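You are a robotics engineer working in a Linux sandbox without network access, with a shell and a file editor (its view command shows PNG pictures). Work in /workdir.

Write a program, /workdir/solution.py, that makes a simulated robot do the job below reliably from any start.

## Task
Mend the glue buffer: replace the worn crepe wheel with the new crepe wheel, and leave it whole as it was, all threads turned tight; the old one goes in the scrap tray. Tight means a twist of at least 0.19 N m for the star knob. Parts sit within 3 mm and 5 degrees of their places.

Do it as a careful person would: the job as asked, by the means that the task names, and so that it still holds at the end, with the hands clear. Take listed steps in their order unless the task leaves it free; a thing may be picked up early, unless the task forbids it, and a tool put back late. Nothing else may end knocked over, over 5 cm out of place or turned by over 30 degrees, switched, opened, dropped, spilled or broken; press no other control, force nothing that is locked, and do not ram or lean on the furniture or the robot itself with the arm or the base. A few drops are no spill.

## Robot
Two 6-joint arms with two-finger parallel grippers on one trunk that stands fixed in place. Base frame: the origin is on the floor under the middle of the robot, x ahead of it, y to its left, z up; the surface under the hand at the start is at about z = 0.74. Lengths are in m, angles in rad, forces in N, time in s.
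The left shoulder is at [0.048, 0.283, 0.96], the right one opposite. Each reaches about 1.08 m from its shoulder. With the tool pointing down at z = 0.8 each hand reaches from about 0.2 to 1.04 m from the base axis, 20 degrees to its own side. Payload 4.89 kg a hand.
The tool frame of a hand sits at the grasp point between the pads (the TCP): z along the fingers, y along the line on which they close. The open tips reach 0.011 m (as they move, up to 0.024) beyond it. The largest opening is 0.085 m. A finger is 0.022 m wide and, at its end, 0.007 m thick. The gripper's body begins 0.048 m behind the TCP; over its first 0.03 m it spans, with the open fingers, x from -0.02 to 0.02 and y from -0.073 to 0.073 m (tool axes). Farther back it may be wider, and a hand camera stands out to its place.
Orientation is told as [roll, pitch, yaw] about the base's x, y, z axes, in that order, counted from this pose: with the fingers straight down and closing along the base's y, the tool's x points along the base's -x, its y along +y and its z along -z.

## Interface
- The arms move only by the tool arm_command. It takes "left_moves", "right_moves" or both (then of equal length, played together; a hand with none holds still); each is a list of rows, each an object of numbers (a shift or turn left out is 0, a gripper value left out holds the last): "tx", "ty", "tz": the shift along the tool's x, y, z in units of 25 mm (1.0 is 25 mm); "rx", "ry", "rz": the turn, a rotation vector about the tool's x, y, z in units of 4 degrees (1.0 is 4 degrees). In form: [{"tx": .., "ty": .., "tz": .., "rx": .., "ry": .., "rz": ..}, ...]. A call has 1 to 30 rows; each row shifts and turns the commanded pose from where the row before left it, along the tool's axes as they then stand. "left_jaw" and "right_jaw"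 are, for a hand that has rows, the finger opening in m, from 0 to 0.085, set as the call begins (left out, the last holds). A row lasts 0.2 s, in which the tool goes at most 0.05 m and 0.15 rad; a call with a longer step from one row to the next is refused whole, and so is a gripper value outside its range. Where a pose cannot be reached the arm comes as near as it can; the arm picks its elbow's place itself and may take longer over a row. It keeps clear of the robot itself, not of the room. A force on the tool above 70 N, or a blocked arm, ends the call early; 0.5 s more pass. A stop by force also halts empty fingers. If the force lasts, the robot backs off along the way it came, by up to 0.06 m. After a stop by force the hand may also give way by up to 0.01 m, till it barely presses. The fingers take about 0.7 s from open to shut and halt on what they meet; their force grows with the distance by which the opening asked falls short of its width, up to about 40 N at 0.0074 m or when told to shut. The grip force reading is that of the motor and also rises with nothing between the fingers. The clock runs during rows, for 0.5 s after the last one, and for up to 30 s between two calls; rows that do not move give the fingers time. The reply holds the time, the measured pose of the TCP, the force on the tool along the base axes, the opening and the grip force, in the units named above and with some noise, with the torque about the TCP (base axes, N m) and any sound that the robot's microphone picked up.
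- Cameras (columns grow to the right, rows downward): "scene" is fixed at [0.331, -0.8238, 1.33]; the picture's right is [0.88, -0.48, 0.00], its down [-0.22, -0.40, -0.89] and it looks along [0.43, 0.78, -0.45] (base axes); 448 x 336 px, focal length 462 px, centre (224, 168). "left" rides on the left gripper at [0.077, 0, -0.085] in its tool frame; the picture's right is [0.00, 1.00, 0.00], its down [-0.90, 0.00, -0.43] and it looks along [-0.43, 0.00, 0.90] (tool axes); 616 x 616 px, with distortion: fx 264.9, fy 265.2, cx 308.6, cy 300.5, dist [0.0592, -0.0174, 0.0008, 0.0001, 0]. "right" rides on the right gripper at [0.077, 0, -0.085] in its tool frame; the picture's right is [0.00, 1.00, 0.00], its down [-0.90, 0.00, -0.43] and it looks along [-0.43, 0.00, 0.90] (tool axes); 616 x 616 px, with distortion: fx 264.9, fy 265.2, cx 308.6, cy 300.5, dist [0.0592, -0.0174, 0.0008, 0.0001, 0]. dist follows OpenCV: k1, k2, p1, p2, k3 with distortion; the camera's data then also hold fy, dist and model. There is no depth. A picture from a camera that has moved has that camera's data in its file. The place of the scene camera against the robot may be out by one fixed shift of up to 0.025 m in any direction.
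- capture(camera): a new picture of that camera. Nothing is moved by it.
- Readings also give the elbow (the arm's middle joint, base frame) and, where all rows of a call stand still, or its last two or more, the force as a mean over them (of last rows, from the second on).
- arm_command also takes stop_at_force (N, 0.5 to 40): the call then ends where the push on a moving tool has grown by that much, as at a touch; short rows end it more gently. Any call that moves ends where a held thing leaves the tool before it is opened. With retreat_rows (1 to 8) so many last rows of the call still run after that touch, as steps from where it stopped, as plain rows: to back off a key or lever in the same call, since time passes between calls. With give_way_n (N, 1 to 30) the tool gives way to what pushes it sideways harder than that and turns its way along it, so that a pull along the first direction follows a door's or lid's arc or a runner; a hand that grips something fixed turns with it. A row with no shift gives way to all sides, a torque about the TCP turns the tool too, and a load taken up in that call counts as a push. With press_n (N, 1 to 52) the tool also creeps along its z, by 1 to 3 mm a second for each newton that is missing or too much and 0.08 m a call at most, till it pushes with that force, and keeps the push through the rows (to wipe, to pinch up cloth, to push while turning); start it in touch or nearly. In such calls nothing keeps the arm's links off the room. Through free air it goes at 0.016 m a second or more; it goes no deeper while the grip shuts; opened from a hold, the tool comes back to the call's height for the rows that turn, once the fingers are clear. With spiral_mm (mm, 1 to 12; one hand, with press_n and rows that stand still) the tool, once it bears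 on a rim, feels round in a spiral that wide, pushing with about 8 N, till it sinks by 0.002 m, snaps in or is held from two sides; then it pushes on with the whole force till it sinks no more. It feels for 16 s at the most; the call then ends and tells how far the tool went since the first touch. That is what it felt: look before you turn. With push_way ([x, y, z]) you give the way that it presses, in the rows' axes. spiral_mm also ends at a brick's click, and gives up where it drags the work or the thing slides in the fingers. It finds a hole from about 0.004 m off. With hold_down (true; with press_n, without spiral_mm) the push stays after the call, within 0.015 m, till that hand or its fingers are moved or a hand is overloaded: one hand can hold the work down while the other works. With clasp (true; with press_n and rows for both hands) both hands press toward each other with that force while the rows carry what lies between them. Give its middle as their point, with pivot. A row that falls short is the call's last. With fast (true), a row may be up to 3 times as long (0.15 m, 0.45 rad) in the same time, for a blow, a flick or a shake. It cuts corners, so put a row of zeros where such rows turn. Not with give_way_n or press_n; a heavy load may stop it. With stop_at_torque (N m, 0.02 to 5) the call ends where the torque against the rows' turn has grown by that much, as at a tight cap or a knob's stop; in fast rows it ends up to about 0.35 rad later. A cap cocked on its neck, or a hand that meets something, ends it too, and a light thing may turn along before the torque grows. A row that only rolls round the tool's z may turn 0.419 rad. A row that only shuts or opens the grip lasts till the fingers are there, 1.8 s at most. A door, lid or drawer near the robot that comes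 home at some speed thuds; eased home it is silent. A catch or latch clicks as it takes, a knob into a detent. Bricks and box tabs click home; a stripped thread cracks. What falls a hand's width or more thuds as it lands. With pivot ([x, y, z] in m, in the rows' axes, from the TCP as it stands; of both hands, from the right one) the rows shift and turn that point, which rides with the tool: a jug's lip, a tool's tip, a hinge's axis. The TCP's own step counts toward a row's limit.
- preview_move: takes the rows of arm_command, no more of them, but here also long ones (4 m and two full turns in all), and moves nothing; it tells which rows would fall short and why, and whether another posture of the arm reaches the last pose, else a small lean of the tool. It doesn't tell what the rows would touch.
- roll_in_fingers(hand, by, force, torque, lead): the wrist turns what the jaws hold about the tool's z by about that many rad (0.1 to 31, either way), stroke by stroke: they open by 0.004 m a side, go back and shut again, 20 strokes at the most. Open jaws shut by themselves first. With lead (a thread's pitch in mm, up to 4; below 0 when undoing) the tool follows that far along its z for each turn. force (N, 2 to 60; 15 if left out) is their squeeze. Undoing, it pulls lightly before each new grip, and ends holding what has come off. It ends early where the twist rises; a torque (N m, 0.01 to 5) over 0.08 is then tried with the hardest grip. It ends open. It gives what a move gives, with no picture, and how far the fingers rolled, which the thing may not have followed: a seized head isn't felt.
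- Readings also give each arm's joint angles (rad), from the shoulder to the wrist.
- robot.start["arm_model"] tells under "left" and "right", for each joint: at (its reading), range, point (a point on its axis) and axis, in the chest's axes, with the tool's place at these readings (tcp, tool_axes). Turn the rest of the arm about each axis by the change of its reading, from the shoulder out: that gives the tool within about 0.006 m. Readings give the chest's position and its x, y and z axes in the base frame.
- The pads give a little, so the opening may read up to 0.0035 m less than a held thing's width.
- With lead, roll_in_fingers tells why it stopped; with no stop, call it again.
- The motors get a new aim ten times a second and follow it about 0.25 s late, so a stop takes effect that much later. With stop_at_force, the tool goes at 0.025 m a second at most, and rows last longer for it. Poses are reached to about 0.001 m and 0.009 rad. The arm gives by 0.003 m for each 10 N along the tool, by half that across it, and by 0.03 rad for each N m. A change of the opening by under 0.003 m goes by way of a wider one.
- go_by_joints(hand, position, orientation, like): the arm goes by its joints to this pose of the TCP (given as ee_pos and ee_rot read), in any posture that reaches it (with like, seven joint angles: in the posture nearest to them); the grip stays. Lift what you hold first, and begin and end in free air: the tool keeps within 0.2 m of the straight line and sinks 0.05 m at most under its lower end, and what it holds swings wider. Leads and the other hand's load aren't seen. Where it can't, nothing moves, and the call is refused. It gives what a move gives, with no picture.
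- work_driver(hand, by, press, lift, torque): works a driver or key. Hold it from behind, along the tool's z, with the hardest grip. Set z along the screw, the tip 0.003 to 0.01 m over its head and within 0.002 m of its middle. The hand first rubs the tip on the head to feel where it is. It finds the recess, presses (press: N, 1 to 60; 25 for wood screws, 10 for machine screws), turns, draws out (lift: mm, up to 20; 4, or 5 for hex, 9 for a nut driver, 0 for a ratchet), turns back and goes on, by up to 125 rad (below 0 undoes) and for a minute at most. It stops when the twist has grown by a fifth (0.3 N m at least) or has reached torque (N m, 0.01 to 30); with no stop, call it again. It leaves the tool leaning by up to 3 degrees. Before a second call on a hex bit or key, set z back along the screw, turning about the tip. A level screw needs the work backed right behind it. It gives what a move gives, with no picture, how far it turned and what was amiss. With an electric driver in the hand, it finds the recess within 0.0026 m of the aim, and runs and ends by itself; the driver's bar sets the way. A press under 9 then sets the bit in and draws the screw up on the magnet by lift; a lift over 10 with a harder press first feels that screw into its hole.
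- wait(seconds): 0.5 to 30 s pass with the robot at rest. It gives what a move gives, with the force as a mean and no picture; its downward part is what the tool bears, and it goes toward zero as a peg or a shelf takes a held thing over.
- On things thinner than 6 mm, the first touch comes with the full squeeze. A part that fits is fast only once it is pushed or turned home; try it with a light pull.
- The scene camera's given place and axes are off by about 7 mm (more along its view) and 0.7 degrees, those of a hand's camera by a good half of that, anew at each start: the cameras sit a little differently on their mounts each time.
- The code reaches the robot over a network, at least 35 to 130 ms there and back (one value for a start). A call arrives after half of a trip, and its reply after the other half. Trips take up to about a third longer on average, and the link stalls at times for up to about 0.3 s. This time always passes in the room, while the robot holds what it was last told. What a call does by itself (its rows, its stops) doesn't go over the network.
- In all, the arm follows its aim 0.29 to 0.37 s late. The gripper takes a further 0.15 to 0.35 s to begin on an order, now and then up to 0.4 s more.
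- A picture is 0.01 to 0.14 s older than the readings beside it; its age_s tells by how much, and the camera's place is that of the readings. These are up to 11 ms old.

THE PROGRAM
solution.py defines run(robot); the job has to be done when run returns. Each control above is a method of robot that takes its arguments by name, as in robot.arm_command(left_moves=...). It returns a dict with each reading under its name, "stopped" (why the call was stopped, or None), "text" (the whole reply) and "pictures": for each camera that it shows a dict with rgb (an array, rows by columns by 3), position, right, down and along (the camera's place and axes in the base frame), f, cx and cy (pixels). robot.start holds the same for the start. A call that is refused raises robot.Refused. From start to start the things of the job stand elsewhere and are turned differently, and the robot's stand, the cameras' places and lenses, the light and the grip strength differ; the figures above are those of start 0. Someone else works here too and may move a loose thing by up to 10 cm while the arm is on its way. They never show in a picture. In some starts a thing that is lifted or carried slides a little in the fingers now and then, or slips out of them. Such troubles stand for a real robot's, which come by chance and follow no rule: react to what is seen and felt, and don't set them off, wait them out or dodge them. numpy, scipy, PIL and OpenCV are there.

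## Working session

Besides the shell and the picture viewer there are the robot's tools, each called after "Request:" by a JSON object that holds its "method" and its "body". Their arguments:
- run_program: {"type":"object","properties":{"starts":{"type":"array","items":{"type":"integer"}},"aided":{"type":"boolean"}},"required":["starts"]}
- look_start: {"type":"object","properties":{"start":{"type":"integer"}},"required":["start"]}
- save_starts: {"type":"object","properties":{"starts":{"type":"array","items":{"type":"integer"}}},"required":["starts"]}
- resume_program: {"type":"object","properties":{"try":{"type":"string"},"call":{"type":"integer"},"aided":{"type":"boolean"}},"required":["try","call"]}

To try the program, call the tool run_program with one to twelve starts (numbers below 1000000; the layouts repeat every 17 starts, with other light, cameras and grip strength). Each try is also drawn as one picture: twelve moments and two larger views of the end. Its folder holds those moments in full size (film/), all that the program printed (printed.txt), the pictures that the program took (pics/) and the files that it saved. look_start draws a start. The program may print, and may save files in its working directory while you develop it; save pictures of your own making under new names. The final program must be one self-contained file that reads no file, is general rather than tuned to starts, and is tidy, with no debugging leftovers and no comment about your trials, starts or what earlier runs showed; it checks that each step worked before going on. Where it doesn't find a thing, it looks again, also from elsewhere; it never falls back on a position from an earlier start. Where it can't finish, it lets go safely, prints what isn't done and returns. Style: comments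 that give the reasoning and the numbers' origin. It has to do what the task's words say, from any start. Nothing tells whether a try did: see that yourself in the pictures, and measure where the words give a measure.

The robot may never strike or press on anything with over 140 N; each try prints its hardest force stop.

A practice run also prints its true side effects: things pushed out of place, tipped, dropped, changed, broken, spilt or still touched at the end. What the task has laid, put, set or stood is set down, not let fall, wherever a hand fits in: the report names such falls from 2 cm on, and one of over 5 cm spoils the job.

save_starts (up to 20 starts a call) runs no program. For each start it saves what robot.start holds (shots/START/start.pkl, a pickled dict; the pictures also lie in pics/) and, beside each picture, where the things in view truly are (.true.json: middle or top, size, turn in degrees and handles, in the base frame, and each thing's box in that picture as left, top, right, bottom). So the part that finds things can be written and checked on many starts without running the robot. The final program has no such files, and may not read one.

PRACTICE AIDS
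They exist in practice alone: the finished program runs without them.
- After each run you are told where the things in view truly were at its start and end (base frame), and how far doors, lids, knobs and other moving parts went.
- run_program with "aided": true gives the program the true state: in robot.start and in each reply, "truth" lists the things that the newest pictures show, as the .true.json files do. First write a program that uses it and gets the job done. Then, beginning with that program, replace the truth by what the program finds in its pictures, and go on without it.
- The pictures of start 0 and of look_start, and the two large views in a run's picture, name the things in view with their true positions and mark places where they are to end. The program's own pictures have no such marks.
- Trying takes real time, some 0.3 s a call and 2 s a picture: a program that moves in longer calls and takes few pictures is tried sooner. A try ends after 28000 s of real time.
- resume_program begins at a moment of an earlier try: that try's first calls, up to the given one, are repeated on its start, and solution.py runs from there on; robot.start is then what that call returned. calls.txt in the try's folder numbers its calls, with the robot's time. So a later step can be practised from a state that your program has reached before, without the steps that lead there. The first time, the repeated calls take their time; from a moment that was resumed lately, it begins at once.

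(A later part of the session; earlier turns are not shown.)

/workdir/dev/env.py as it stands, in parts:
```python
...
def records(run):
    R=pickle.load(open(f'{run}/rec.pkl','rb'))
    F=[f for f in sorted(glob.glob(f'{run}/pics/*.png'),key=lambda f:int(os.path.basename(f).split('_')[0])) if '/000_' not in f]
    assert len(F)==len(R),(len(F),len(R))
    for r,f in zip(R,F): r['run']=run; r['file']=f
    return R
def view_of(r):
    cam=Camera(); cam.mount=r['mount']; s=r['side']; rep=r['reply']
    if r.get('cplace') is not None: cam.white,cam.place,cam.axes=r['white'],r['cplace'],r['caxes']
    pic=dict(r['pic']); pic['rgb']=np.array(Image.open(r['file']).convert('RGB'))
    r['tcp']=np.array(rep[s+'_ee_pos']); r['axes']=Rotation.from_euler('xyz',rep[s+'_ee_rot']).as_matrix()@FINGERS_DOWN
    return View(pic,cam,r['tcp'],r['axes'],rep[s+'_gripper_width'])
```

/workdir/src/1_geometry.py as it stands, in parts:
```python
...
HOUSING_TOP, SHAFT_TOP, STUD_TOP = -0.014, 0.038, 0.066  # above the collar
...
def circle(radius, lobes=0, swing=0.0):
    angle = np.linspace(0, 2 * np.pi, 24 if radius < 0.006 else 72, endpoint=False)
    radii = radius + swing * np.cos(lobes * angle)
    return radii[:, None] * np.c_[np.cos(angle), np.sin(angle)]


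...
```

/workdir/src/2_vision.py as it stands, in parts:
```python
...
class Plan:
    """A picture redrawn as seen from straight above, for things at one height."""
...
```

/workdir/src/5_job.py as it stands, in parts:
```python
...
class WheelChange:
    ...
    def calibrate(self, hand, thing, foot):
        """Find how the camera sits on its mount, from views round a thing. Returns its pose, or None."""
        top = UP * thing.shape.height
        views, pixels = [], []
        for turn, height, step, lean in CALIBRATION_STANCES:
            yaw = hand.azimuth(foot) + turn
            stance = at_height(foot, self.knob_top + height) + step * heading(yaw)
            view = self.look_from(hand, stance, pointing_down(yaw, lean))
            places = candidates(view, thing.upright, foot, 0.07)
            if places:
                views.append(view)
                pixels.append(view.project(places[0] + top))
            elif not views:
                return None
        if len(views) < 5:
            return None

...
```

Request:
{"method": "run_program", "body": {"starts": [17,18,19,20,21,22,23,24,25,26,28,32], "aided": true}}

```text
start 17: the program ran to its end; ended at 1328 s after 520 calls; force stops 0; side effects: buffer knob on the floor; picture: runs/021_start17/film.png
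truly, at the start (base frame, m): new crepe wheel middle [0.657, -0.291, 0.76], turned -157.0 degrees; steel flange middle [0.7, -0.05, 0.886], turned -90.0 degrees; star knob middle [0.7, -0.05, 0.904], turned -90.0 degrees; worn crepe wheel middle [0.7, -0.05, 0.86], turned -90.0 degrees; scrap tray top [0.73, 0.222, 0.744], turned -53.0 degrees; scrap tray middle [0.73, 0.222, 0.757], turned -53.0 degrees
truly, at the end (base frame, m): new crepe wheel middle [0.7, -0.05, 0.86], turned -177.0 degrees; steel flange middle [0.701, -0.05, 0.886], turned 42.0 degrees; worn crepe wheel middle [0.731, 0.221, 0.764], turned -59.0 degrees; scrap tray top [0.73, 0.222, 0.744], turned -53.0 degrees
Attempt 1: (practice) the flange was let go.
Attempt 1: (practice) the worn wheel was let go.
Attempt 1: (practice) the star knob was let go.
Attempt 2: something is in the right hand's way.
Attempt 3: something is in the right hand's way.
Attempt 4: the star knob was not found.
Attempt 5: the star knob was not found.
Not done: screw the star knob tight.

start 18: the program ran to its end; ended at 802 s after 386 calls; force stops 0; side effects: none; picture: runs/021_start18/film.png
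truly, at the start (base frame, m): new crepe wheel middle [0.666, -0.344, 0.76], turned 88.0 degrees; steel flange middle [0.65, -0.1, 0.886], turned -90.0 degrees; star knob middle [0.65, -0.1, 0.904], turned -90.0 degrees; worn crepe wheel middle [0.65, -0.1, 0.86], turned -90.0 degrees; scrap tray top [0.63, 0.201, 0.744], turned -53.0 degrees; scrap tray middle [0.63, 0.201, 0.757], turned -53.0 degrees
truly, at the end (base frame, m): new crepe wheel middle [0.65, -0.1, 0.86], turned 180.0 degrees; steel flange middle [0.651, -0.1, 0.886], turned -156.0 degrees; star knob middle [0.65, -0.1, 0.904], turned 0.0 degrees; worn crepe wheel middle [0.631, 0.199, 0.764], turned -49.0 degrees; scrap tray top [0.631, 0.201, 0.744], turned -53.0 degrees
Attempt 1: (practice) the flange was let go.
Attempt 1: (practice) the new wheel was let go.
Attempt 2: the new wheel slipped out of the fingers.
Attempt 3: the new wheel slipped out of the fingers.
Attempt 1: (practice) the star knob was let go.
The wheel is changed.

start 19: the program ran to its end; ended at 1190 s after 478 calls; force stops 0; side effects: buffer knob on the floor; picture: runs/021_start19/film.png
truly, at the start (base frame, m): new crepe wheel middle [0.69, -0.248, 0.76], turned 147.0 degrees; steel flange middle [0.8, 0.0, 0.886], turned -90.0 degrees; star knob middle [0.8, 0.0, 0.904], turned -90.0 degrees; worn crepe wheel middle [0.8, 0.0, 0.86], turned -90.0 degrees; scrap tray top [0.855, 0.259, 0.744], turned -123.0 degrees
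truly, at the end (base frame, m): new crepe wheel middle [0.8, 0.0, 0.86], turned 91.0 degrees; steel flange middle [0.801, 0.0, 0.886], turned -167.0 degrees; worn crepe wheel middle [0.856, 0.258, 0.764], turned -87.0 degrees; scrap tray top [0.855, 0.259, 0.744], turned -123.0 degrees
Attempt 1: (practice) the worn wheel was let go.
Attempt 1: (practice) the new wheel was let go.
Attempt 1: the flange slipped out of the fingers.
Attempt 1: (practice) the star knob was let go.
Attempt 2: the star knob was not found.
Attempt 3: the star knob was not found.
Attempt 4: the star knob was not found.
Attempt 5: the star knob was not found.
Not done: screw the star knob tight.

start 20: the program ran to its end; ended at 1037 s after 422 calls; force stops 0; side effects: none; picture: runs/021_start20/film.png
truly, at the start (base frame, m): new crepe wheel middle [0.811, -0.264, 0.76], turned 118.0 degrees; steel flange middle [0.75, -0.05, 0.886], turned -90.0 degrees; star knob middle [0.75, -0.05, 0.904], turned -90.0 degrees; worn crepe wheel middle [0.75, -0.05, 0.86], turned -90.0 degrees; scrap tray top [0.72, 0.293, 0.744], turned -58.0 degrees
truly, at the end (base frame, m): new crepe wheel middle [0.811, -0.264, 0.76], turned 118.0 degrees; steel flange middle [0.19, 0.053, 0.068], turned -172.0 degrees; star knob middle [0.541, -0.11, 0.752], turned -2.0 degrees; worn crepe wheel middle [0.75, -0.05, 0.86], turned -90.0 degrees; scrap tray top [0.72, 0.293, 0.744], turned -58.0 degrees
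Attempt 1: (practice) the flange was let go.
Attempt 2: the flange was not found.
Attempt 3: the flange was not found.
Attempt 4: the flange was not found.
Attempt 5: the flange was not found.
Not done: take off the flange; take off the worn wheel; fit the new wheel; fit the flange; screw the star knob tight; put the worn wheel in the scrap tray.

start 21: the program ran to its end; ended at 1241 s after 527 calls; force stops 1, the hardest at 70 N; side effects: none; picture: runs/021_start21/film.png
truly, at the start (base frame, m): new crepe wheel middle [0.807, -0.306, 0.76], turned -174.0 degrees; steel flange middle [0.85, -0.1, 0.886], turned -90.0 degrees; star knob middle [0.85, -0.1, 0.904], turned -90.0 degrees; worn crepe wheel middle [0.85, -0.1, 0.86], turned -90.0 degrees; scrap tray top [0.849, 0.214, 0.744], turned -106.0 degrees
truly, at the end (base frame, m): new crepe wheel middle [0.85, -0.1, 0.86], turned 180.0 degrees; steel flange middle [0.851, -0.101, 0.886], turned -9.0 degrees; star knob middle [0.85, -0.1, 0.904], turned 23.0 degrees; worn crepe wheel middle [0.85, 0.215, 0.764], turned -17.0 degrees; scrap tray top [0.848, 0.214, 0.744], turned -106.0 degrees
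Attempt 1: (practice) the flange was let go.
Attempt 1: (practice) the worn wheel was let go.
Attempt 2: the worn wheel met no level ground.
While letting go, the worn wheel met no level ground.
While letting go, the worn wheel met no level ground.
While letting go, the worn wheel met no level ground.
Attempt 3: the right hand was stopped on its way.
Attempt 1: (practice) the star knob was let go.
Attempt 2: something is in the right hand's way.
Attempt 3: something is in the right hand's way.
The wheel is changed.

start 22: the program ran to its end; ended at 732 s after 369 calls; force stops 0; side effects: none; picture: runs/021_start22/film.png
truly, at the start (base frame, m): new crepe wheel middle [0.677, -0.198, 0.76], turned -59.0 degrees; steel flange middle [0.8, 0.0, 0.886], turned -90.0 degrees; star knob middle [0.8, 0.0, 0.904], turned -90.0 degrees; worn crepe wheel middle [0.8, 0.0, 0.86], turned -90.0 degrees; scrap tray top [0.779, 0.392, 0.744], turned -83.0 degrees; scrap tray middle [0.779, 0.392, 0.757], turned -83.0 degrees
truly, at the end (base frame, m): new crepe wheel middle [0.8, 0.0, 0.86], turned -90.0 degrees; steel flange middle [0.8, 0.0, 0.886], turned 26.0 degrees; star knob middle [0.8, 0.0, 0.904], turned 118.0 degrees; worn crepe wheel middle [0.781, 0.392, 0.764], turned 45.0 degrees; scrap tray top [0.779, 0.392, 0.744], turned -83.0 degrees
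Attempt 1: (practice) the flange was let go.
Attempt 1: (practice) the worn wheel was let go.
Attempt 1: (practice) the star knob was let go.
The wheel is changed.

start 23: the program ran to its end; ended at 446 s after 198 calls; force stops 0; side effects: none; picture: runs/021_start23/film.png
truly, at the start (base frame, m): new crepe wheel middle [0.504, -0.08, 0.76], turned -32.0 degrees; steel flange middle [0.75, 0.0, 0.886], turned -90.0 degrees; star knob middle [0.75, 0.0, 0.904], turned -90.0 degrees; worn crepe wheel middle [0.75, 0.0, 0.86], turned -90.0 degrees; scrap tray top [0.652, 0.323, 0.744], turned -59.0 degrees; scrap tray middle [0.652, 0.323, 0.757], turned -59.0 degrees
truly, at the end (base frame, m): new crepe wheel middle [0.504, -0.08, 0.76], turned -32.0 degrees; steel flange middle [0.648, -0.128, 0.762], turned 80.0 degrees; star knob middle [0.561, 0.05, 0.752], turned -5.0 degrees; worn crepe wheel middle [0.75, 0.0, 0.86], turned -90.0 degrees; scrap tray top [0.652, 0.323, 0.744], turned -59.0 degrees
Attempt 1: (practice) the flange was let go.
Attempt 2: the fingers met something on their way to the flange.
Attempt 3: the fingers met something on their way to the flange.
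Attempt 4: the fingers met something on their way to the flange.
Attempt 5: the fingers met something on their way to the flange.
Not done: take off the flange; take off the worn wheel; fit the new wheel; fit the flange; screw the star knob tight; put the worn wheel in the scrap tray.

start 24: the program ran to its end; ended at 490 s after 231 calls; force stops 0; side effects: buffer worn was dropped, not set down; picture: runs/021_start24/film.png
truly, at the start (base frame, m): new crepe wheel middle [0.738, -0.228, 0.76], turned -85.0 degrees; steel flange middle [0.75, -0.05, 0.886], turned -90.0 degrees; star knob middle [0.75, -0.05, 0.904], turned -90.0 degrees; worn crepe wheel middle [0.75, -0.05, 0.86], turned -90.0 degrees; scrap tray top [0.785, 0.353, 0.744], turned -103.0 degrees
truly, at the end (base frame, m): 
Attempt 1: the star knob slipped out of the fingers.
Attempt 1: (practice) the flange was let go.
Attempt 1: (practice) the worn wheel was let go.
Attempt 2: the worn wheel slipped out of the fingers.
Attempt 3: the right hand does not reach [0.81 0.19 0.81].
Attempt 4: the right hand does not reach [0.81 0.19 0.81].
Attempt 5: the right hand does not reach [0.81 0.19 0.81].
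Not done: take off the worn wheel; fit the new wheel; fit the flange; screw the star knob tight; put the worn wheel in the scrap tray.

start 25: the program ran to its end; ended at 708 s after 300 calls; force stops 0; side effects: none; picture: runs/021_start25/film.png
truly, at the start (base frame, m): new crepe wheel middle [0.793, -0.207, 0.76], turned 41.0 degrees; steel flange middle [0.8, 0.0, 0.886], turned -90.0 degrees; star knob middle [0.8, 0.0, 0.904], turned -90.0 degrees; worn crepe wheel middle [0.8, 0.0, 0.86], turned -90.0 degrees; scrap tray top [0.895, 0.286, 0.744], turned -75.0 degrees
truly, at the end (base frame, m): new crepe wheel middle [0.612, -0.052, 0.76], turned 48.0 degrees; steel flange middle [0.547, 0.053, 0.746], turned 41.0 degrees; star knob middle [0.501, -0.052, 0.752], turned -89.0 degrees; worn crepe wheel middle [0.896, 0.284, 0.764], turned -60.0 degrees; scrap tray top [0.895, 0.286, 0.744], turned -75.0 degrees
Attempt 1: (practice) the flange was let go.
Attempt 1: (practice) the new wheel was let go.
Attempt 2: the new wheel was not found.
Attempt 3: the new wheel was not found.
Attempt 4: the new wheel was not found.
Attempt 5: the new wheel was not found.
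Not done: fit the new wheel; fit the flange; screw the star knob tight.

start 26: the program ran to its end; ended at 1426 s after 552 calls; force stops 0; side effects: none; picture: runs/021_start26/film.png
truly, at the start (base frame, m): new crepe wheel middle [0.591, -0.425, 0.76], turned -89.0 degrees; steel flange middle [0.75, -0.15, 0.886], turned -90.0 degrees; star knob middle [0.75, -0.15, 0.904], turned -90.0 degrees; worn crepe wheel middle [0.75, -0.15, 0.86], turned -90.0 degrees; scrap tray top [0.805, 0.189, 0.744], turned -115.0 degrees
truly, at the end (base frame, m): new crepe wheel middle [0.75, -0.15, 0.86], turned 180.0 degrees; steel flange middle [0.749, -0.15, 0.886], turned 0.0 degrees; star knob middle [0.171, 0.11, 0.061], turned -41.0 degrees; worn crepe wheel middle [0.805, 0.188, 0.764], turned -51.0 degrees; scrap tray top [0.805, 0.189, 0.744], turned -115.0 degrees
Attempt 1: (practice) the flange was let go.
Attempt 1: (practice) the new wheel was let go.
Attempt 1: (practice) the star knob was let go.
Attempt 2: the star knob was not found.
Attempt 3: the star knob was not found.
Attempt 4: the star knob was not found.
Attempt 5: the star knob was not found.
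Not done: screw the star knob tight.

start 28: the program ran to its end; ended at 855 s after 397 calls; force stops 1, the hardest at 72 N; side effects: none; picture: runs/021_start28/film.png
truly, at the start (base frame, m): new crepe wheel middle [0.51, -0.43, 0.76], turned 61.0 degrees; steel flange middle [0.7, -0.1, 0.886], turned -90.0 degrees; star knob middle [0.7, -0.1, 0.904], turned -90.0 degrees; worn crepe wheel middle [0.7, -0.1, 0.86], turned -90.0 degrees; scrap tray top [0.631, 0.195, 0.744], turned -115.0 degrees; scrap tray middle [0.631, 0.195, 0.757], turned -115.0 degrees
truly, at the end (base frame, m): new crepe wheel middle [0.7, -0.1, 0.86], turned 0.0 degrees; steel flange middle [0.701, -0.1, 0.886], turned -101.0 degrees; star knob middle [0.7, -0.1, 0.904], turned 81.0 degrees; worn crepe wheel middle [0.631, 0.195, 0.764], turned -114.0 degrees; scrap tray top [0.631, 0.195, 0.744], turned -115.0 degrees
Attempt 1: (practice) the worn wheel was let go.
Attempt 1: (practice) the new wheel was let go.
Attempt 1: (practice) the star knob was let go.
Attempt 2: the right hand was stopped on its way.
The wheel is changed.

start 32: the program ran to its end; ended at 752 s after 360 calls; force stops 0; side effects: none; picture: runs/021_start32/film.png
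truly, at the start (base frame, m): new crepe wheel middle [0.646, -0.143, 0.76], turned 142.0 degrees; steel flange middle [0.8, 0.0, 0.886], turned -90.0 degrees; star knob middle [0.8, 0.0, 0.904], turned -90.0 degrees; worn crepe wheel middle [0.8, 0.0, 0.86], turned -90.0 degrees; scrap tray top [0.839, 0.333, 0.744], turned -97.0 degrees
truly, at the end (base frame, m): new crepe wheel middle [0.8, 0.0, 0.86], turned 90.0 degrees; steel flange middle [0.8, 0.001, 0.886], turned 43.0 degrees; star knob middle [0.8, 0.0, 0.904], turned 31.0 degrees; worn crepe wheel middle [0.842, 0.333, 0.764], turned -57.0 degrees; scrap tray top [0.84, 0.333, 0.744], turned -97.0 degrees
Attempt 1: (practice) the flange was let go.
Attempt 1: (practice) the new wheel was let go.
Attempt 1: (practice) the star knob was let go.
The wheel is changed.
```

```bash
cd /workdir && cat > dev/lg.sh <<'EOF'
#!/bin/bash
# lg.sh run from-pattern part-key n
awk "/$2/{f=1} f" runs/$1/log.txt | grep -v 'candidate' | python3 -c "
import sys,re
for l in sys.stdin:
    l=l.rstrip()
    if 'capture' in l: l=l.split('|')[0]+' '.join(p for p in l.split('|')[1:] if p.strip().startswith('$3'))
    l=l.replace('the force on the tool changed by as much as was asked; the commanded pose now lies on the row\'s line, as far along as the tool got','TOUCH')
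    print(l[:210])
" | head -${4:-60}
EOF
chmod +x dev/lg.sh; dev/lg.sh 021_start21 'LET GO worn' worn 75
```

```text
LET GO worn wheel out 0.079
TROUBLE (practice) the worn wheel was let go
  #129 t276.2 r n1 {'jaw': 0.065} [0.749 -0.009 0.980] e [ 0.6 -3.1  1.7] [0.000 -0.002 0.227] F [-0.34 -0.15  0.1 ] T -0.010 w 64.700
  #130 t277.6 r n3  [0.749 -0.009 0.980] e [ 0.6 -3.1  1.7] [0.000 -0.002 0.227] F [ 0.2   0.27 -0.07] T 0.000 w 64.700
  #131 t279.6 r n6 {'jaw': 0.085} [0.641 0.058 1.071] e [ 1.2 -2.3  0.9] [-0.003 0.004 0.000] F [-0.71  0.1   0.11] T 0.010 w 85.100
  #132 capture  worn [0.786, -0.021, 0.845] y-78.0 t0 
free spot [0.648  0.0858 0.7397] 0.090
  #133 t283.0 r n12 {'jaw': 0.085} [0.806 -0.095 0.957] e [-1.1  0.9  1.6] [-0.003 -0.002 -1.288] F [ 0.6  -0.08  0.  ] T 0.020 w 85.100
  #134 capture  worn [0.786, -0.021, 0.845] y-78.0 t0 
  #135 t286.7 r n14 {'jaw': 0.085} [0.793 -0.048 0.956] e [-0.8 -0.2  0.7] [-0.004 -0.004 0.305] F [ 0.46  0.19 -0.09] T -0.030 w 85.100
  #136 capture  worn [0.786, -0.021, 0.845] y-78.0 t0 
    fit worn wheel [ 0.7857 -0.0208  0.8257] 0.000 12.651 0.722
  #137 t291.1 r n12 {'jaw': 0.085} [0.786 -0.020 0.954] e [-0.   1.2 -0.8] [-0.002 -0.003 -0.969] F [0.09 0.23 0.26] T -0.020 w 85.100
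  #138 t293.8 r n5 {'force': 8} [0.785 -0.020 0.909] e [-0.3  0.5  0.1] [-0.002 -0.003 -0.969] F [ 0.3 -0.2  0.5] T 0.020 w 85.100
  #139 t295.2 r n3 {'jaw': 0.085} [0.785 -0.020 0.905] e [-0.4  0.6 -0.9] [-0.002 -0.003 -0.969] F [-0.29  0.06 -0.06] T -0.020 w 85.100
  #140 capture  worn [0.786, -0.021, 0.845] y-78.0 t0 
    fit worn wheel [ 0.7851 -0.0198  0.8257] 0.000 13.734 0.862
  #141 t297.0 r n3 {'jaw': 0.058} [0.785 -0.019 0.896] e [-0.   1.  -0.1] [-0.002 -0.003 -0.969] F [0.18 0.13 0.  ] T 0.000 w 58.400
  #142 t298.8 r n5 {'force': 8} [0.786 -0.020 0.877] e [ 0.5 -0.5  0.3] [-0.002 -0.003 -0.969] F [-0.4 -0.6 -0.6] T -0.020 w 58.400
  #143 t300.2 r n1 {'jaw': 0} [0.785 -0.020 0.877] e [ 0.4 -0.5  0.4] [-0.002 -0.003 -0.969] F [-0.3   0.1   0.23] T 0.010 w 37.900
  #144 t307.0 r n30  [0.659 0.077 0.847] e [-0.7  0.1  1.1] [0.000 0.000 1.444] F [-0.8 -0.3 -1.4] T 0.030 w 37.900
  #145 t308.8 r n5  [0.648 0.087 0.847] e [0.4 0.3 0.3] [0.002 0.002 1.847] F [-0.14  0.09 -1.23] T 0.010 w 37.900
  #146 capture  worn [0.646, 0.094, 0.813] y79.0 t40 
    fit worn wheel [0.6481 0.0866 0.7907] 1.241 -155.490 0.333
    fit worn wheel [0.6473 0.0861 0.791 ] 2.543 -175.050 0.314
    fit worn wheel [0.644  0.09   0.7984] 0.990 -161.096 0.262
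    fit worn wheel [0.6477 0.0901 0.7891] 5.996 173.340 0.410
    fit worn wheel [0.649  0.0828 0.795 ] 5.114 174.245 0.327
    fit worn wheel [0.6475 0.094  0.7818] 2.797 -145.211 0.339
    fit worn wheel [0.6463 0.0903 0.7887] 6.877 176.622 0.413
    fit worn wheel [0.6477 0.0816 0.7849] 2.251 175.338 0.302
    fit worn wheel [0.6474 0.0948 0.7813] 2.612 -144.126 0.357
    fit worn wheel [0.6505 0.0746 0.7978] 13.745 177.212 0.303
    fit worn wheel [0.6488 0.0738 0.7961] 9.601 178.202 0.235
    fit worn wheel [0.652  0.0794 0.7944] 15.508 -175.949 0.265
    fit worn wheel [0.649  0.0823 0.7864] 9.532 177.382 0.274
    fit worn wheel [0.6499 0.0739 0.7925] 5.664 176.922 0.239
    fit worn wheel [0.6493 0.0798 0.7911] 11.008 -129.928 0.226
    fit worn wheel [0.6505 0.0796 0.7873] 2.904 -98.145 0.244
    fit worn wheel [0.6512 0.0726 0.7834] 12.621 -128.247 0.265
    fit worn wheel [0.6494 0.0843 0.784 ] 8.143 178.850 0.329
    fit worn wheel [0.6424 0.0956 0.7961] 10.947 -96.828 0.240
    fit worn wheel [0.645  0.0906 0.7899] 9.996 175.749 0.441
    fit worn wheel [0.6449 0.098  0.8016] 10.032 169.257 0.354
    fit worn wheel [0.6455 0.0964 0.7857] 11.806 174.064 0.411
    fit worn wheel [0.6475 0.0907 0.7941] 15.161 177.058 0.493
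    fit worn wheel [0.6445 0.0999 0.7994] 15.784 -160.785 0.302
    fit worn wheel [0.6472 0.0928 0.7934] 17.326 177.056 0.543
    fit worn wheel [0.6479 0.0911 0.794 ] 15.629 -172.771 0.467
    fit worn wheel [0.6474 0.0992 0.7796] 6.939 -164.184 0.379
in hand worn wheel None
  #147 t317.1 r n3  [0.649 0.086 0.836] e [ 0.9 -0.7  0.2] [-0.005 -0.004 1.847] F [ 0.08  0.31 -1.33] T 0.040 w 37.900
  #148 t319.6 r n19 {'force': 4} [0.648 0.087 0.815] e [ 0.2  0.9 34.2] [-0.005 -0.004 1.847] F [-0.3 -0.5  1. ] T 0.000 w 37.900 TOUCH
set down worn wheel True [ 0.4791  0.8386 24.0676] 0.181
TROUBLE the worn wheel met no level ground
  #149 t321.9 r n7  [0.648 0.089 0.984] e [0.6 2.6 1.7] [-0.005 -0.004 1.847] F [-0.01 -0.31 -0.79] T 0.010 w 37.900
  #150 t325.9 r n16  [0.641 0.060 1.070] e [1.2 0.3 0.1] [-0.003 -0.002 0.005] F [-0.27 -0.08 -1.52] T 0.020 w 37.900
  #151 capture  worn [0.649, 0.06, 1.037] y-26.0 t40 
free spot [0.614  0.0898 0.7397] 0.090
  #152 t331.5 r n23  [0.614 0.091 0.847] e [0.2 0.7 0.6] [0.000 -0.003 1.873] F [ 0.04  0.2  -1.6 ] T 0.030 w 37.900
  #153 capture  worn [0.612, 0.099, 0.814] y81.0 t40 
    fit worn wheel [0.6132 0.0908 0.7913] 2.097 -166.355 0.314
    fit worn wheel [0.6138 0.0917 0.7909] 2.088 -142.587 0.322
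    fit worn wheel [0.6096 0.0943 0.7991] 1.408 -160.041 0.225
    fit worn wheel [0.6136 0.0951 0.7895] 6.730 175.773 0.413
    fit worn wheel [0.6149 0.0878 0.7954] 5.847 175.853 0.326
    fit worn wheel [0.6129 0.0979 0.7828] 2.557 -142.083 0.302
    fit worn wheel [0.6119 0.0943 0.7893] 6.450 -104.718 0.394
    fit worn wheel [0.614  0.0866 0.785 ] 1.581 175.938 0.308
    fit worn wheel [0.6125 0.0994 0.7818] 1.437 -102.671 0.368
    fit worn wheel [0.6166 0.0794 0.7979] 13.382 178.553 0.324
    fit worn wheel [0.6169 0.0774 0.798 ] 8.814 176.513 0.243
    fit worn wheel [0.6175 0.0841 0.7945] 15.126 -175.035 0.258
    fit worn wheel [0.6152 0.0841 0.7916] 10.707 -171.810 0.283
    fit worn wheel [0.6148 0.0775 0.7899] 8.198 -170.759 0.256Traceback (most recent call last):
  File "<string>", line 7, in <module>
    print(l[:210])
    ~~~~~^^^^^^^^^
BrokenPipeError: [Errno 32] Broken pipe
```

```bash
cd /workdir && dev/lg.sh 021_start25 'LET GO new' new 50
```

```text
LET GO new wheel in 0.085
TROUBLE (practice) the new wheel was let go
  #154 t313.2 r n1 {'jaw': 0.064} [0.798 -0.065 0.977] e [-0.6 -0.2  0.1] [0.003 -0.002 0.632] F [ 0.41 -0.17 -0.09] T 0.010 w 64.200
  #155 t314.5 r n3  [0.798 -0.065 0.977] e [-0.6 -0.2  0.2] [0.003 -0.002 0.634] F [-0.22  0.12  0.16] T 0.020 w 64.200
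  #156 t318.6 r n17 {'jaw': 0.085} [0.808 -0.133 0.956] e [-0.   0.9 -0.3] [0.000 0.004 -1.339] F [ 0.12 -0.04 -0.04] T 0.030 w 85.000
  #157 capture  new [0.612, -0.052, 0.76] y48.0 t0 
  #158 t322.2 r n14 {'jaw': 0.085} [0.797 -0.084 0.956] e [ 0.   1.1 -0.2] [0.002 0.002 0.260] F [-0.27  0.03 -0.11] T -0.010 w 85.000
  #159 capture  new [0.612, -0.052, 0.76] y48.0 t0 
    fallen new wheel [ 0.8897 -0.0596  0.8616] 103.160 0.325
  #160 t335.3 r n8 {'jaw': 0.085} [0.640 -0.119 1.131] e [0.1 0.8 0.3] [0.002 -0.100 0.000] F [-0.66 -0.13  0.57] T 0.010 w 85.000
  #161 capture  new [0.612, -0.052, 0.76] y48.0 t0 
  #162 t339.5 r n8 {'jaw': 0.085} [0.520 -0.298 1.131] e [0.2 1.9 0.4] [0.002 -0.100 0.002] F [-0.56 -0.72 -0.05] T -0.040 w 85.000
  #163 capture  new [0.612, -0.052, 0.76] y48.0 t0 
  #164 t343.8 r n10 {'jaw': 0.085} [0.521 0.022 1.130] e [ 0.6  1.6 -0.4] [0.002 -0.100 0.002] F [ 0.    0.73 -0.09] T 0.010 w 85.000
  #165 capture  new [0.612, -0.052, 0.76] y48.0 t0 
  #166 t348.5 r n12 {'jaw': 0.085} [0.719 -0.280 1.130] e [-1.4  0.1 -0.6] [0.002 -0.100 0.002] F [ 0.35 -0.51 -0.15] T -0.010 w 85.000
  #167 capture  new [0.612, -0.052, 0.76] y48.0 t0 
  #168 t353.3 r n11 {'jaw': 0.085} [0.399 -0.119 1.131] e [-1.   1.3  0.6] [0.002 -0.100 0.002] F [-0.77  0.45 -0.01] T 0.020 w 85.000
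  #169 capture  new [0.612, -0.052, 0.76] y48.0 t0 
  #170 t358.9 r n15 {'jaw': 0.085} [0.869 -0.059 0.957] e [ 0.3 -0.5  0.3] [-0.001 0.003 -1.266] F [-0.12  0.24  0.59] T 0.010 w 85.000
  #171 capture  new [0.612, -0.052, 0.76] y48.0 t0 
  #172 t362.4 r n14 {'jaw': 0.085} [0.848 -0.016 0.956] e [-0.2  0.6 -0.5] [-0.002 0.002 0.333] F [ 0.2  -0.09 -0.05] T 0.000 w 85.000
  #173 capture  new [0.612, -0.052, 0.76] y48.0 t0 
    fallen new wheel [ 0.8635 -0.0829  0.8721] 104.658 0.406
  #174 t375.2 r n14 {'jaw': 0.085} [0.860 -0.040 0.956] e [ 0.6  0.1 -0.1] [-0.004 0.002 -1.252] F [ 0.39  0.06 -0.25] T -0.020 w 85.000
  #175 capture  new [0.612, -0.052, 0.76] y48.0 t0 
  #176 t378.8 r n14 {'jaw': 0.085} [0.839 0.003 0.956] e [ 0.4  0.4 -0.1] [-0.002 0.002 0.347] F [-0.18  0.07  0.1 ] T -0.030 w 85.000
  #177 capture  new [0.612, -0.052, 0.76] y48.0 t0 
    fallen new wheel [0.8212 0.0296 0.8597] 60.577 0.283
TROUBLE the new wheel was not found
  #178 t388.7 r n1 {'jaw': 0.085} [0.839 0.003 0.956] e [ 0.3  0.2 -0.1] [-0.002 0.002 0.347] F [ 0.06 -0.03 -0.39] T -0.010 w 85.000
  #179 t390.0 r n3  [0.839 0.003 0.956] e [ 0.4  0.2 -0.1] [-0.002 0.002 0.347] F [0.06 0.   0.04] T 0.020 w 85.000
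  #180 t393.7 r n15 {'jaw': 0.085} [0.808 -0.134 0.956] e [-0.2 -0.   0. ] [-0.002 0.002 -1.339] F [-0.01 -0.34 -0.23] T 0.020 w 85.000
  #181 capture  new [0.612, -0.052, 0.76] y48.0 t0 
  #182 t397.3 r n14 {'jaw': 0.085} [0.797 -0.085 0.956] e [ 0.   0.2 -0.3] [-0.001 0.000 0.260] F [-0.2   0.02 -0.14] T 0.010 w 85.000
  #183 capture  new [0.612, -0.052, 0.76] y48.0 t0 
    fallen new wheel [ 0.8816 -0.0673  0.8641] 100.768 0.359
  #184 t410.5 r n8 {'jaw': 0.085} [0.640 -0.120 1.129] e [ 0.1  0.1 -0.9] [0.002 -0.098 0.000] F [-0.43 -0.04 -0.12] T 0.010 w 85.000
  #185 capture  new [0.612, -0.052, 0.76] y48.0 t0 
  #186 t414.5 r n8 {'jaw': 0.085} [0.520 -0.300 1.130] e [ 0.4 -0.1  0.1] [0.004 -0.098 0.002] F [-0.48 -0.55 -0.17] T -0.010 w 85.000
  #187 capture  new [0.612, -0.052, 0.76] y48.0 t0 
  #188 t419.2 r n11 {'jaw': 0.085} [0.520 0.021 1.130] e [-0.1  0.7 -0.1] [0.002 -0.098 0.000] F [0.13 0.41 0.28] T -0.020 w 85.000
  #189 capture  new [0.612, -0.052, 0.76] y48.0 t0 
  #190 t424.0 r n12 {'jaw': 0.085} [0.719 -0.280 1.130] e [-0.9  0.4  0.2] [0.002 -0.096 0.000] F [ 0.09 -0.52 -0.16] T 0.010 w 85.000
  #191 capture  new [0.612, -0.052, 0.76] y48.0 t0 
  #192 t428.5 r n11 {'jaw': 0.085} [0.399 -0.119 1.130] e [-1.2  0.7  0.1] [0.000 -0.100 0.000] F [-0.59  0.26 -0.12] T -0.020 w 85.000
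  #193 capture  new [0.612, -0.052, 0.76] y48.0 t0 
  #194 t433.9 r n15 {'jaw': 0.085} [0.870 -0.060 0.956] e [ 0.7 -0.2 -0.5] [-0.002 0.000 -1.269] F [ 0.08 -0.07  0.87] T 0.020 w 85.000
  #195 capture  new [0.612, -0.052, 0.76] y48.0 t0 
  #196 t437.5 r n14 {'jaw': 0.085} [0.849 -0.018 0.956] e [ 0.2 -0.  -0.4] [-0.002 -0.002 0.334] F [-0.11  0.25 -0.01] T 0.040 w 85.000Exception ignored on flushing sys.stdout:
BrokenPipeError: [Errno 32] Broken pipe
```

```bash
cd /workdir && dev/lg.sh 021_start24 'LET GO worn' worn 500 2>/dev/null | grep -v '    fit' | head -60
```

```text
LET GO worn wheel out 0.093
TROUBLE (practice) the worn wheel was let go
  #143 t296.1 r n1 {'jaw': 0.064} [0.627 0.042 0.977] e [-1.3 -0.6 -0.8] [0.002 0.000 0.320] F [ 0.06 -0.15  0.05] T -0.010 w 63.700
  #144 t297.5 r n3  [0.627 0.042 0.977] e [-1.3 -0.6 -0.8] [0.002 0.000 0.320] F [ 0.02  0.2  -0.09] T -0.040 w 63.700
  #145 t299.5 r n6 {'jaw': 0.085} [0.539 0.112 1.070] e [-1.3  2.5 -0.9] [0.005 0.002 0.002] F [-0.8   0.16  0.44] T 0.020 w 85.400
  #146 capture
free spot [0.5399 0.1099 0.7407] 0.120
  #147 t302.7 r n11 {'jaw': 0.085} [0.694 -0.040 0.960] e [-0.8  0.4  3. ] [-0.002 0.002 -1.178] F [ 0.37 -0.12  0.02] T -0.020 w 85.400
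  #148 capture
  #149 t306.4 r n14 {'jaw': 0.085} [0.677 0.005 0.958] e [ 1.  -0.5  1.3] [-0.002 0.002 0.428] F [ 0.09 -0.08  0.12] T -0.020 w 85.400
  #150 capture
    fallen worn wheel [0.7396 0.0405 0.7963] 81.635 0.300
  #151 t320.4 r n14 {'jaw': 0.085} [0.696 -0.041 0.958] e [ 1.  -0.4  1.6] [-0.002 0.003 -1.175] F [ 0.03  0.17 -0.03] T 0.060 w 85.400
  #152 capture
  #153 t324.1 r n14 {'jaw': 0.085} [0.676 0.005 0.958] e [ 0.6 -0.6  0.8] [-0.002 0.002 0.429] F [ 0.16 -0.21 -0.13] T 0.020 w 85.400
  #154 capture
    fallen worn wheel [0.7066 0.0163 0.866 ] 179.641 0.885
  #155 t338.3 r n12 {'jaw': 0.085} [0.707 0.017 0.958] e [0.6 0.5 2.1] [-0.005 0.004 -0.885] F [0.42 0.32 0.04] T -0.020 w 85.400
  #156 t341.0 r n5 {'force': 8} [0.708 0.017 0.911] e [1.  0.5 1.6] [-0.005 0.004 -0.885] F [0.2 0.7 0.3] T 0.000 w 85.400
  #157 t342.6 r n3 {'jaw': 0.085} [0.708 0.017 0.908] e [1.1 0.7 1.6] [-0.003 0.004 -0.885] F [-0.06 -0.13 -0.16] T -0.010 w 85.400
  #158 capture
  #159 t344.6 r n4  [0.707 0.018 0.956] e [-0.4  2.1 -0.2] [-0.002 0.002 -0.885] F [-0.45 -0.07  0.17] T 0.010 w 85.400
  #160 t347.1 r n9 {'jaw': 0.085} [0.541 0.109 1.070] e [ 0.7 -1.2 -0.3] [0.001 -0.002 -0.002] F [-0.48  0.16  0.45] T -0.060 w 85.400
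  #161 capture
free spot [0.5399 0.1099 0.7407] 0.118
  #162 t350.3 r n11 {'jaw': 0.085} [0.681 0.034 0.954] e [ 0.4 -0.8 -1.5] [0.003 -0.503 -0.629] F [0.26 0.08 0.2 ] T -0.010 w 85.400
  #163 t353.0 r n5 {'force': 8} [0.682 0.034 0.909] e [ 0.5 -0.7  0.1] [0.003 -0.503 -0.629] F [-0.3  0.9  0.5] T -0.010 w 85.400
  #164 t354.4 r n3 {'jaw': 0.085} [0.682 0.034 0.905] e [ 0.5 -0.8 -0. ] [0.003 -0.503 -0.629] F [ 0.02 -0.16 -0.28] T 0.010 w 85.400
  #165 t357.8 r n13 {'force': 8} [0.681 0.034 0.855] e [ 0.1 -0.6 -0.4] [0.003 -0.503 -0.629] F [-0.1  0.9 -0.7] T -0.010 w 85.400
  #166 t360.2 r n8 {'force': 8} [0.706 0.017 0.856] e [ 0.6 -0.7  0.5] [0.003 -0.503 -0.629] F [-0.6 -0.5  0.4] T -0.020 w 85.400
  #167 t362.3 r n1 {'jaw': 0} [0.706 0.017 0.856] e [ 0.4 -0.4  0.8] [0.007 -0.503 -0.628] F [-0.19 -0.05  1.54] T 0.010 w 83.500
  #168 t364.6 r n30  [0.632 0.059 0.959] e [ 72.2 -41.7 127.7] [0.000 -0.506 -0.621] F [ 0.4 -0.6  0.6] T 0.000 w 0.000 the held thing left the tool; the commanded pose is now the measured one {'heard': 'thud'}
  #169 t366.6 r n1 {'jaw': 0.085} [0.633 0.059 0.958] e [ 0.5 -0.4 -0.2] [0.000 -0.506 -0.621] F [-0.02 -0.06  0.1 ] T 0.020 w 85.000
TROUBLE the worn wheel slipped out of the fingers
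  #170 t367.6 r n1 {'jaw': 0.085} [0.633 0.059 0.958] e [ 0.5 -0.4 -0.2] [0.000 -0.506 -0.621] F [0.16 0.18 0.06] T -0.020 w 85.000
  #171 t368.9 r n3  [0.633 0.059 0.958] e [ 0.5 -0.4 -0.2] [0.000 -0.506 -0.621] F [ 0.15 -0.11 -0.15] T 0.040 w 85.000
  #172 t371.9 r n11 {'jaw': 0.085} [0.542 0.109 1.070] e [ 2.3 -0.7 -1. ] [0.003 0.002 0.000] F [-0.53 -0.17  0.27] T 0.030 w 85.000
  #173 capture
free spot [0.5399 0.1099 0.7407] 0.118
  #174 t374.9 r n10 {'jaw': 0.085} [0.658 0.015 0.956] e [ 0.9  0.1 -0.4] [-0.002 -0.003 -1.084] F [ 0.46  0.14 -0.31] T -0.010 w 85.000
  #175 capture
  #176 t378.7 r n14 {'jaw': 0.085} [0.633 0.059 0.957] e [0.1 0.3 0.3] [0.000 0.000 0.517] F [ 0.06  0.07 -0.13] T 0.020 w 85.000
  #177 capture
  #178 t383.6 r n9 {'jaw': 0.085} [0.640 -0.122 1.133] e [-0.3 -1.8  2.4] [0.000 -0.105 -0.004] F [-0.06 -0.43  0.01] T 0.010 w 85.000
  #179 capture
  #180 t388.1 r n11 {'jaw': 0.085} [0.776 0.101 0.956] e [-0.1 -1.  -0.3] [-0.002 0.000 -1.059] F [-0.15  0.52  0.33] T 0.010 w 85.000
  #181 capture
  #182 t391.9 r n14 {'jaw': 0.085} [0.749 0.138 0.956] e [ 0.7 -0.1 -0.5] [0.000 -0.002 0.545] F [-0.07  0.14  0.16] T -0.020 w 85.000
  #183 capture
  #184 t395.4 r n8 {'jaw': 0.085} [0.747 0.138 0.955] e [-0.7  0.1 -0.5] [-0.002 0.000 -0.244] F [0.07 0.08 0.01] T 0.000 w 85.000
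  #185 t401.5 r n14 {'force': 8} [0.765 0.151 0.824] e [ 0.3 -1.1  0.4] [-0.002 0.000 -0.244] F [ 0.4  0.7 -0.6] T 0.000 w 85.000
  #186 t402.9 r n3 {'jaw': 0.085} [0.765 0.151 0.822] e [ 0.3 -1.   0.9] [-0.002 0.000 -0.244] F [ 0.03  0.32 -0.06] T 0.010 w 85.000
  #187 capture
  #188 t405.3 r n6  [0.747 0.137 0.956] e [-1.2 -1.2  0.6] [-0.002 -0.002 -0.244] F [-0.24 -0.28  0.59] T 0.000 w 85.000
  #189 t407.5 r n3 {'jaw': 0.058} [0.748 0.138 0.956] e [-0.4 -0.8  0.4] [-0.002 0.000 -0.244] F [-0.08  0.07 -0.18] T 0.040 w 58.400
  #190 t410.0 r n17 {'force': 8} [0.761 0.147 0.923] e [-44.8 -38.6 109.2] [0.002 -0.003 -0.244] F [-0.1 -0.2  0. ] T 0.020 w 58.400
  #191 t411.4 r n3 {'jaw': 0.058} [0.761 0.147 0.920] e [-44.8 -38.5 109.4] [0.000 -0.001 -0.244] F [ 0.33 -0.15 -0.22] T 0.000 w 58.400
  #192 t412.4 r n6 {'jaw': 0.058} [0.764 0.151 0.909] e [-41.8 -34.9  98.4] [0.009 -0.004 -0.244] F [ 0.5 -0.2 -0.1] T 0.000 w 58.400
TROUBLE the right hand does not reach [0.81 0.19 0.81]
  #193 t413.8 r n1 {'jaw': 0.074} [0.764 0.151 0.909] e [0.  0.  0.1] [0.009 -0.005 -0.244] F [-0.07 -0.13 -0.07] T 0.000 w 74.600
```

```bash
cd /workdir && dev/lg.sh 021_start28 'LET GO star' star 500 2>/dev/null | grep -v '    fit' | grep -B22 -A6 'stopped on its way'; echo; dev/lg.sh 021_start23 'LET GO flange' steel 500 2>/dev/null | grep -B14 -m1 'TROUBLE the fingers'
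```

```text
  #256 capture  star [0.49, -0.158, 0.758] y16.0 t90 
  #257 t549.8 r n14 {'jaw': 0.085} [0.490 -0.160 0.955] e [-0.1 -0.2 -0. ] [-0.002 -0.004 0.276] F [-0.06  0.24  0.24] T 0.000 w 85.100
  #258 capture  star [0.49, -0.158, 0.758] y16.0 t90 
    fallen star knob [ 0.4865 -0.1467  0.7561] 87.885 0.920
  #259 t560.9 r n10 {'jaw': 0.085} [0.490 -0.159 0.817] e [ 0.2 -0.9  0.2] [0.004 0.000 1.323] F [ 0.28  0.25 -0.25] T -0.020 w 85.100
  #260 capture  star [0.49, -0.158, 0.758] y16.0 t90 
  #261 t564.4 r n12 {'jaw': 0.085} [0.490 -0.160 1.069] e [-0.2 -0.  -0.6] [-0.002 -0.004 0.001] F [-0.42 -0.45  0.27] T 0.010 w 85.100
  #262 capture  star [0.49, -0.158, 0.758] y16.0 t90 
free spot [ 0.4981 -0.278   0.7394] 0.090
  #263 t568.8 r n18 {'jaw': 0.058} [0.492 -0.168 0.851] e [ 0.2 -0.5  0.1] [0.002 -0.403 1.827] F [-0.01 -0.05 -0.43] T -0.020 w 58.200
  #264 t572.2 r n13 {'force': 8} [0.492 -0.168 0.800] e [-0.3 -0.5 -0.2] [0.002 -0.403 1.827] F [ 0.5 -0.2  0.7] T -0.010 w 58.200
  #265 t574.5 r n8 {'force': 8} [0.492 -0.170 0.771] e [-0.1 -1.9  0.6] [0.002 -0.403 1.827] F [-0.3  0.2  0.5] T 0.020 w 58.200
  #266 t576.5 r n1 {'jaw': 0} [0.492 -0.169 0.771] e [-0.5 -1.5  0.6] [0.000 -0.403 1.827] F [0.01 0.21 0.03] T 0.040 w 35.200
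  #267 t580.5 r n16  [0.495 -0.282 0.832] e [ 0.1 -1.   0.7] [-0.002 0.000 0.808] F [ 0.1  -0.05 -0.4 ] T 0.020 w 35.200
  #268 capture  star [0.499, -0.278, 0.815] y-1.0 t67 
in hand star knob [[-1.4263  0.002  -0.2086] [-0.9602 -2.832   0.6984] [ 0.5068 -0.2701  0.8097]]
  #269 t583.2 r n9  [0.506 -0.270 0.814] e [ 0.1 -0.5  0.5] [0.002 0.960 0.806] F [-0.36 -0.02 -0.02] T 0.020 w 35.200
  #270 t587.5 r n19 {'force': 4} [0.508 -0.271 0.768] e [ 1.6 -0.8  9.7] [-0.005 0.955 0.800] F [ 0.   0.2 -0.5] T 0.020 w 35.200 TOUCH {'the right wrist leant on something, up t': '', 'hardest press of base, t
set down star knob True [ 1.71   -0.9445 -0.302 ] 13.253
  #271 t588.9 r n1 {'jaw': 0.054} [0.507 -0.271 0.769] e [ 0.6 -0.9  1. ] [-0.007 0.960 0.799] F [-0.08  0.23  0.  ] T -0.030 w 54.200  {'the right wrist leant on something, up t': '', 'hardest press of base, t
  #272 t590.4 r n4  [0.516 -0.255 0.787] e [-12.5  -8.4  -4.5] [0.007 0.981 0.836] F [-29.58 -15.96  -6.39] T 0.880 w 54.200  {'the right wrist leant on something, up t': '', 'hardest press of base, trunk or ar
  #273 t591.6 r n3  [0.518 -0.252 0.787] e [-11.   -5.4  -4.7] [0.012 0.972 0.857] F [-57.18 -30.51 -13.27] T 0.430 w 54.200 the force on the tool passed its limit at 72 N (the readings are from after the stop)
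TROUBLE the right hand was stopped on its way
  #274 t592.9 r n1 {'jaw': 0.07} [0.517 -0.252 0.786] e [-1.2 -0.7 -0.4] [0.016 0.976 0.847] F [-1.36  0.6  -0.27] T 0.140 w 70.100  {'hardest press of base, trunk or arm so f': '38 N'}
  #275 t595.1 r n7  [0.520 -0.251 0.954] e [ 1.7  0.9 -0.1] [0.016 0.972 0.843] F [-0.31 -0.19  1.09] T 0.020 w 70.100  {'hardest press of base, trunk or arm so f': '38 N'}
  #276 t601.2 r n27 {'jaw': 0.085} [0.497 -0.330 0.954] e [-2.  -1.2 -1.6] [-0.007 -0.002 -1.585] F [ 0.27 -0.14 -0.14] T -0.030 w 85.000  {'hardest press of base, trunk or arm so f': '38 N'}
  #277 capture  star [0.502, -0.276, 0.752] y23.0 t0 
  #278 t604.8 r n14 {'jaw': 0.085} [0.500 -0.280 0.956] e [ 0.1 -1.3  0.3] [-0.004 0.002 0.019] F [-0.08  0.17  0.09] T 0.040 w 85.000  {'hardest press of base, trunk or arm so f': '38 N'}
  #279 capture  star [0.502, -0.276, 0.752] y23.0 t0 

    fit flange [ 0.6623 -0.0587  0.7403] 0.288 -0.039 0.128
    fit flange [ 0.6951 -0.1233  0.7403] 0.922 0.076 0.187
    fallen flange [ 0.6538 -0.1296  0.7629] 89.843 0.825
  #135 t311.3 r n10 {'jaw': 0.085} [0.648 -0.127 0.828] e [0.2 1.3 1. ] [-0.003 -0.003 1.309] F [0.25 0.27 0.04] T 0.000 w 84.500
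  #136 capture  steel [0.648, -0.128, 0.762] y80.0 t90 
    fit flange [ 0.6537 -0.1297  0.7626] 90.242 159.889 0.895
  #137 t313.5 r n6  [0.649 -0.128 0.956] e [1.3 0.7 1.1] [-0.003 -0.003 1.307] F [-0.49  0.06  0.52] T 0.000 w 84.500
  #138 t316.6 r n12 {'jaw': 0.085} [0.539 -0.000 1.069] e [-1.1 -0.1 -0.8] [-0.003 -0.002 0.003] F [-0.39  0.22  0.09] T 0.000 w 84.500
  #139 capture  steel [0.648, -0.128, 0.762] y80.0 t90 
free spot [0.44   0.056  0.7403] 0.090
  #140 t319.1 r n8 {'jaw': 0.068} [0.641 -0.130 0.954] e [-1.3 -2.3 -1.2] [0.004 -0.400 -0.176] F [ 0.33 -0.14 -0.03] T -0.010 w 68.100
  #141 t323.7 r n10 {'force': 8} [0.643 -0.128 0.859] e [ 0.4 -0.1  0.9] [0.004 -0.400 -0.176] F [0.9 0.5 0.8] T 0.000 w 68.100
  #142 t325.1 r n3 {'jaw': 0.068} [0.642 -0.128 0.856] e [-0.4  0.2  1.2] [0.004 -0.400 -0.176] F [ 0.07 -0.18 -0.39] T 0.000 w 68.100
  #143 t327.3 r n13 {'force': 8} [0.642 -0.127 0.836] e [-0.3  0.4 30.8] [0.009 -0.401 -0.176] F [-0.8  0.2  2.7] T 0.040 w 68.400 TOUCH
TROUBLE the fingers met something on their way to the flange
```

```bash
cd /workdir && cat > dev/t_house.py <<'EOF'
exec(open('/workdir/dev/env.py').read())
ims=[]
for run in ['runs/021_start21','runs/021_start18']:
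    R=records(run); r=[r for r in R if 'on_spindle' in r['where']][0]; v=view_of(r); sp=r['spindle']
    p=Plan(v,sp,.16,sp[2]+HOUSING_TOP,.0005); a=np.ascontiguousarray(np.clip(p.rgb*150,0,255).astype(np.uint8)[::-1,::-1])
    for rad in (.08,.09,.12,.13): cv2.circle(a,(320,320),int(rad/.0005),(255,0,255),1)
    ims.append(a)
Image.fromarray(np.hstack(ims)).save('a.png')
EOF
OMP_NUM_THREADS=1 python dev/t_house.py
```

```text
(no output)
```

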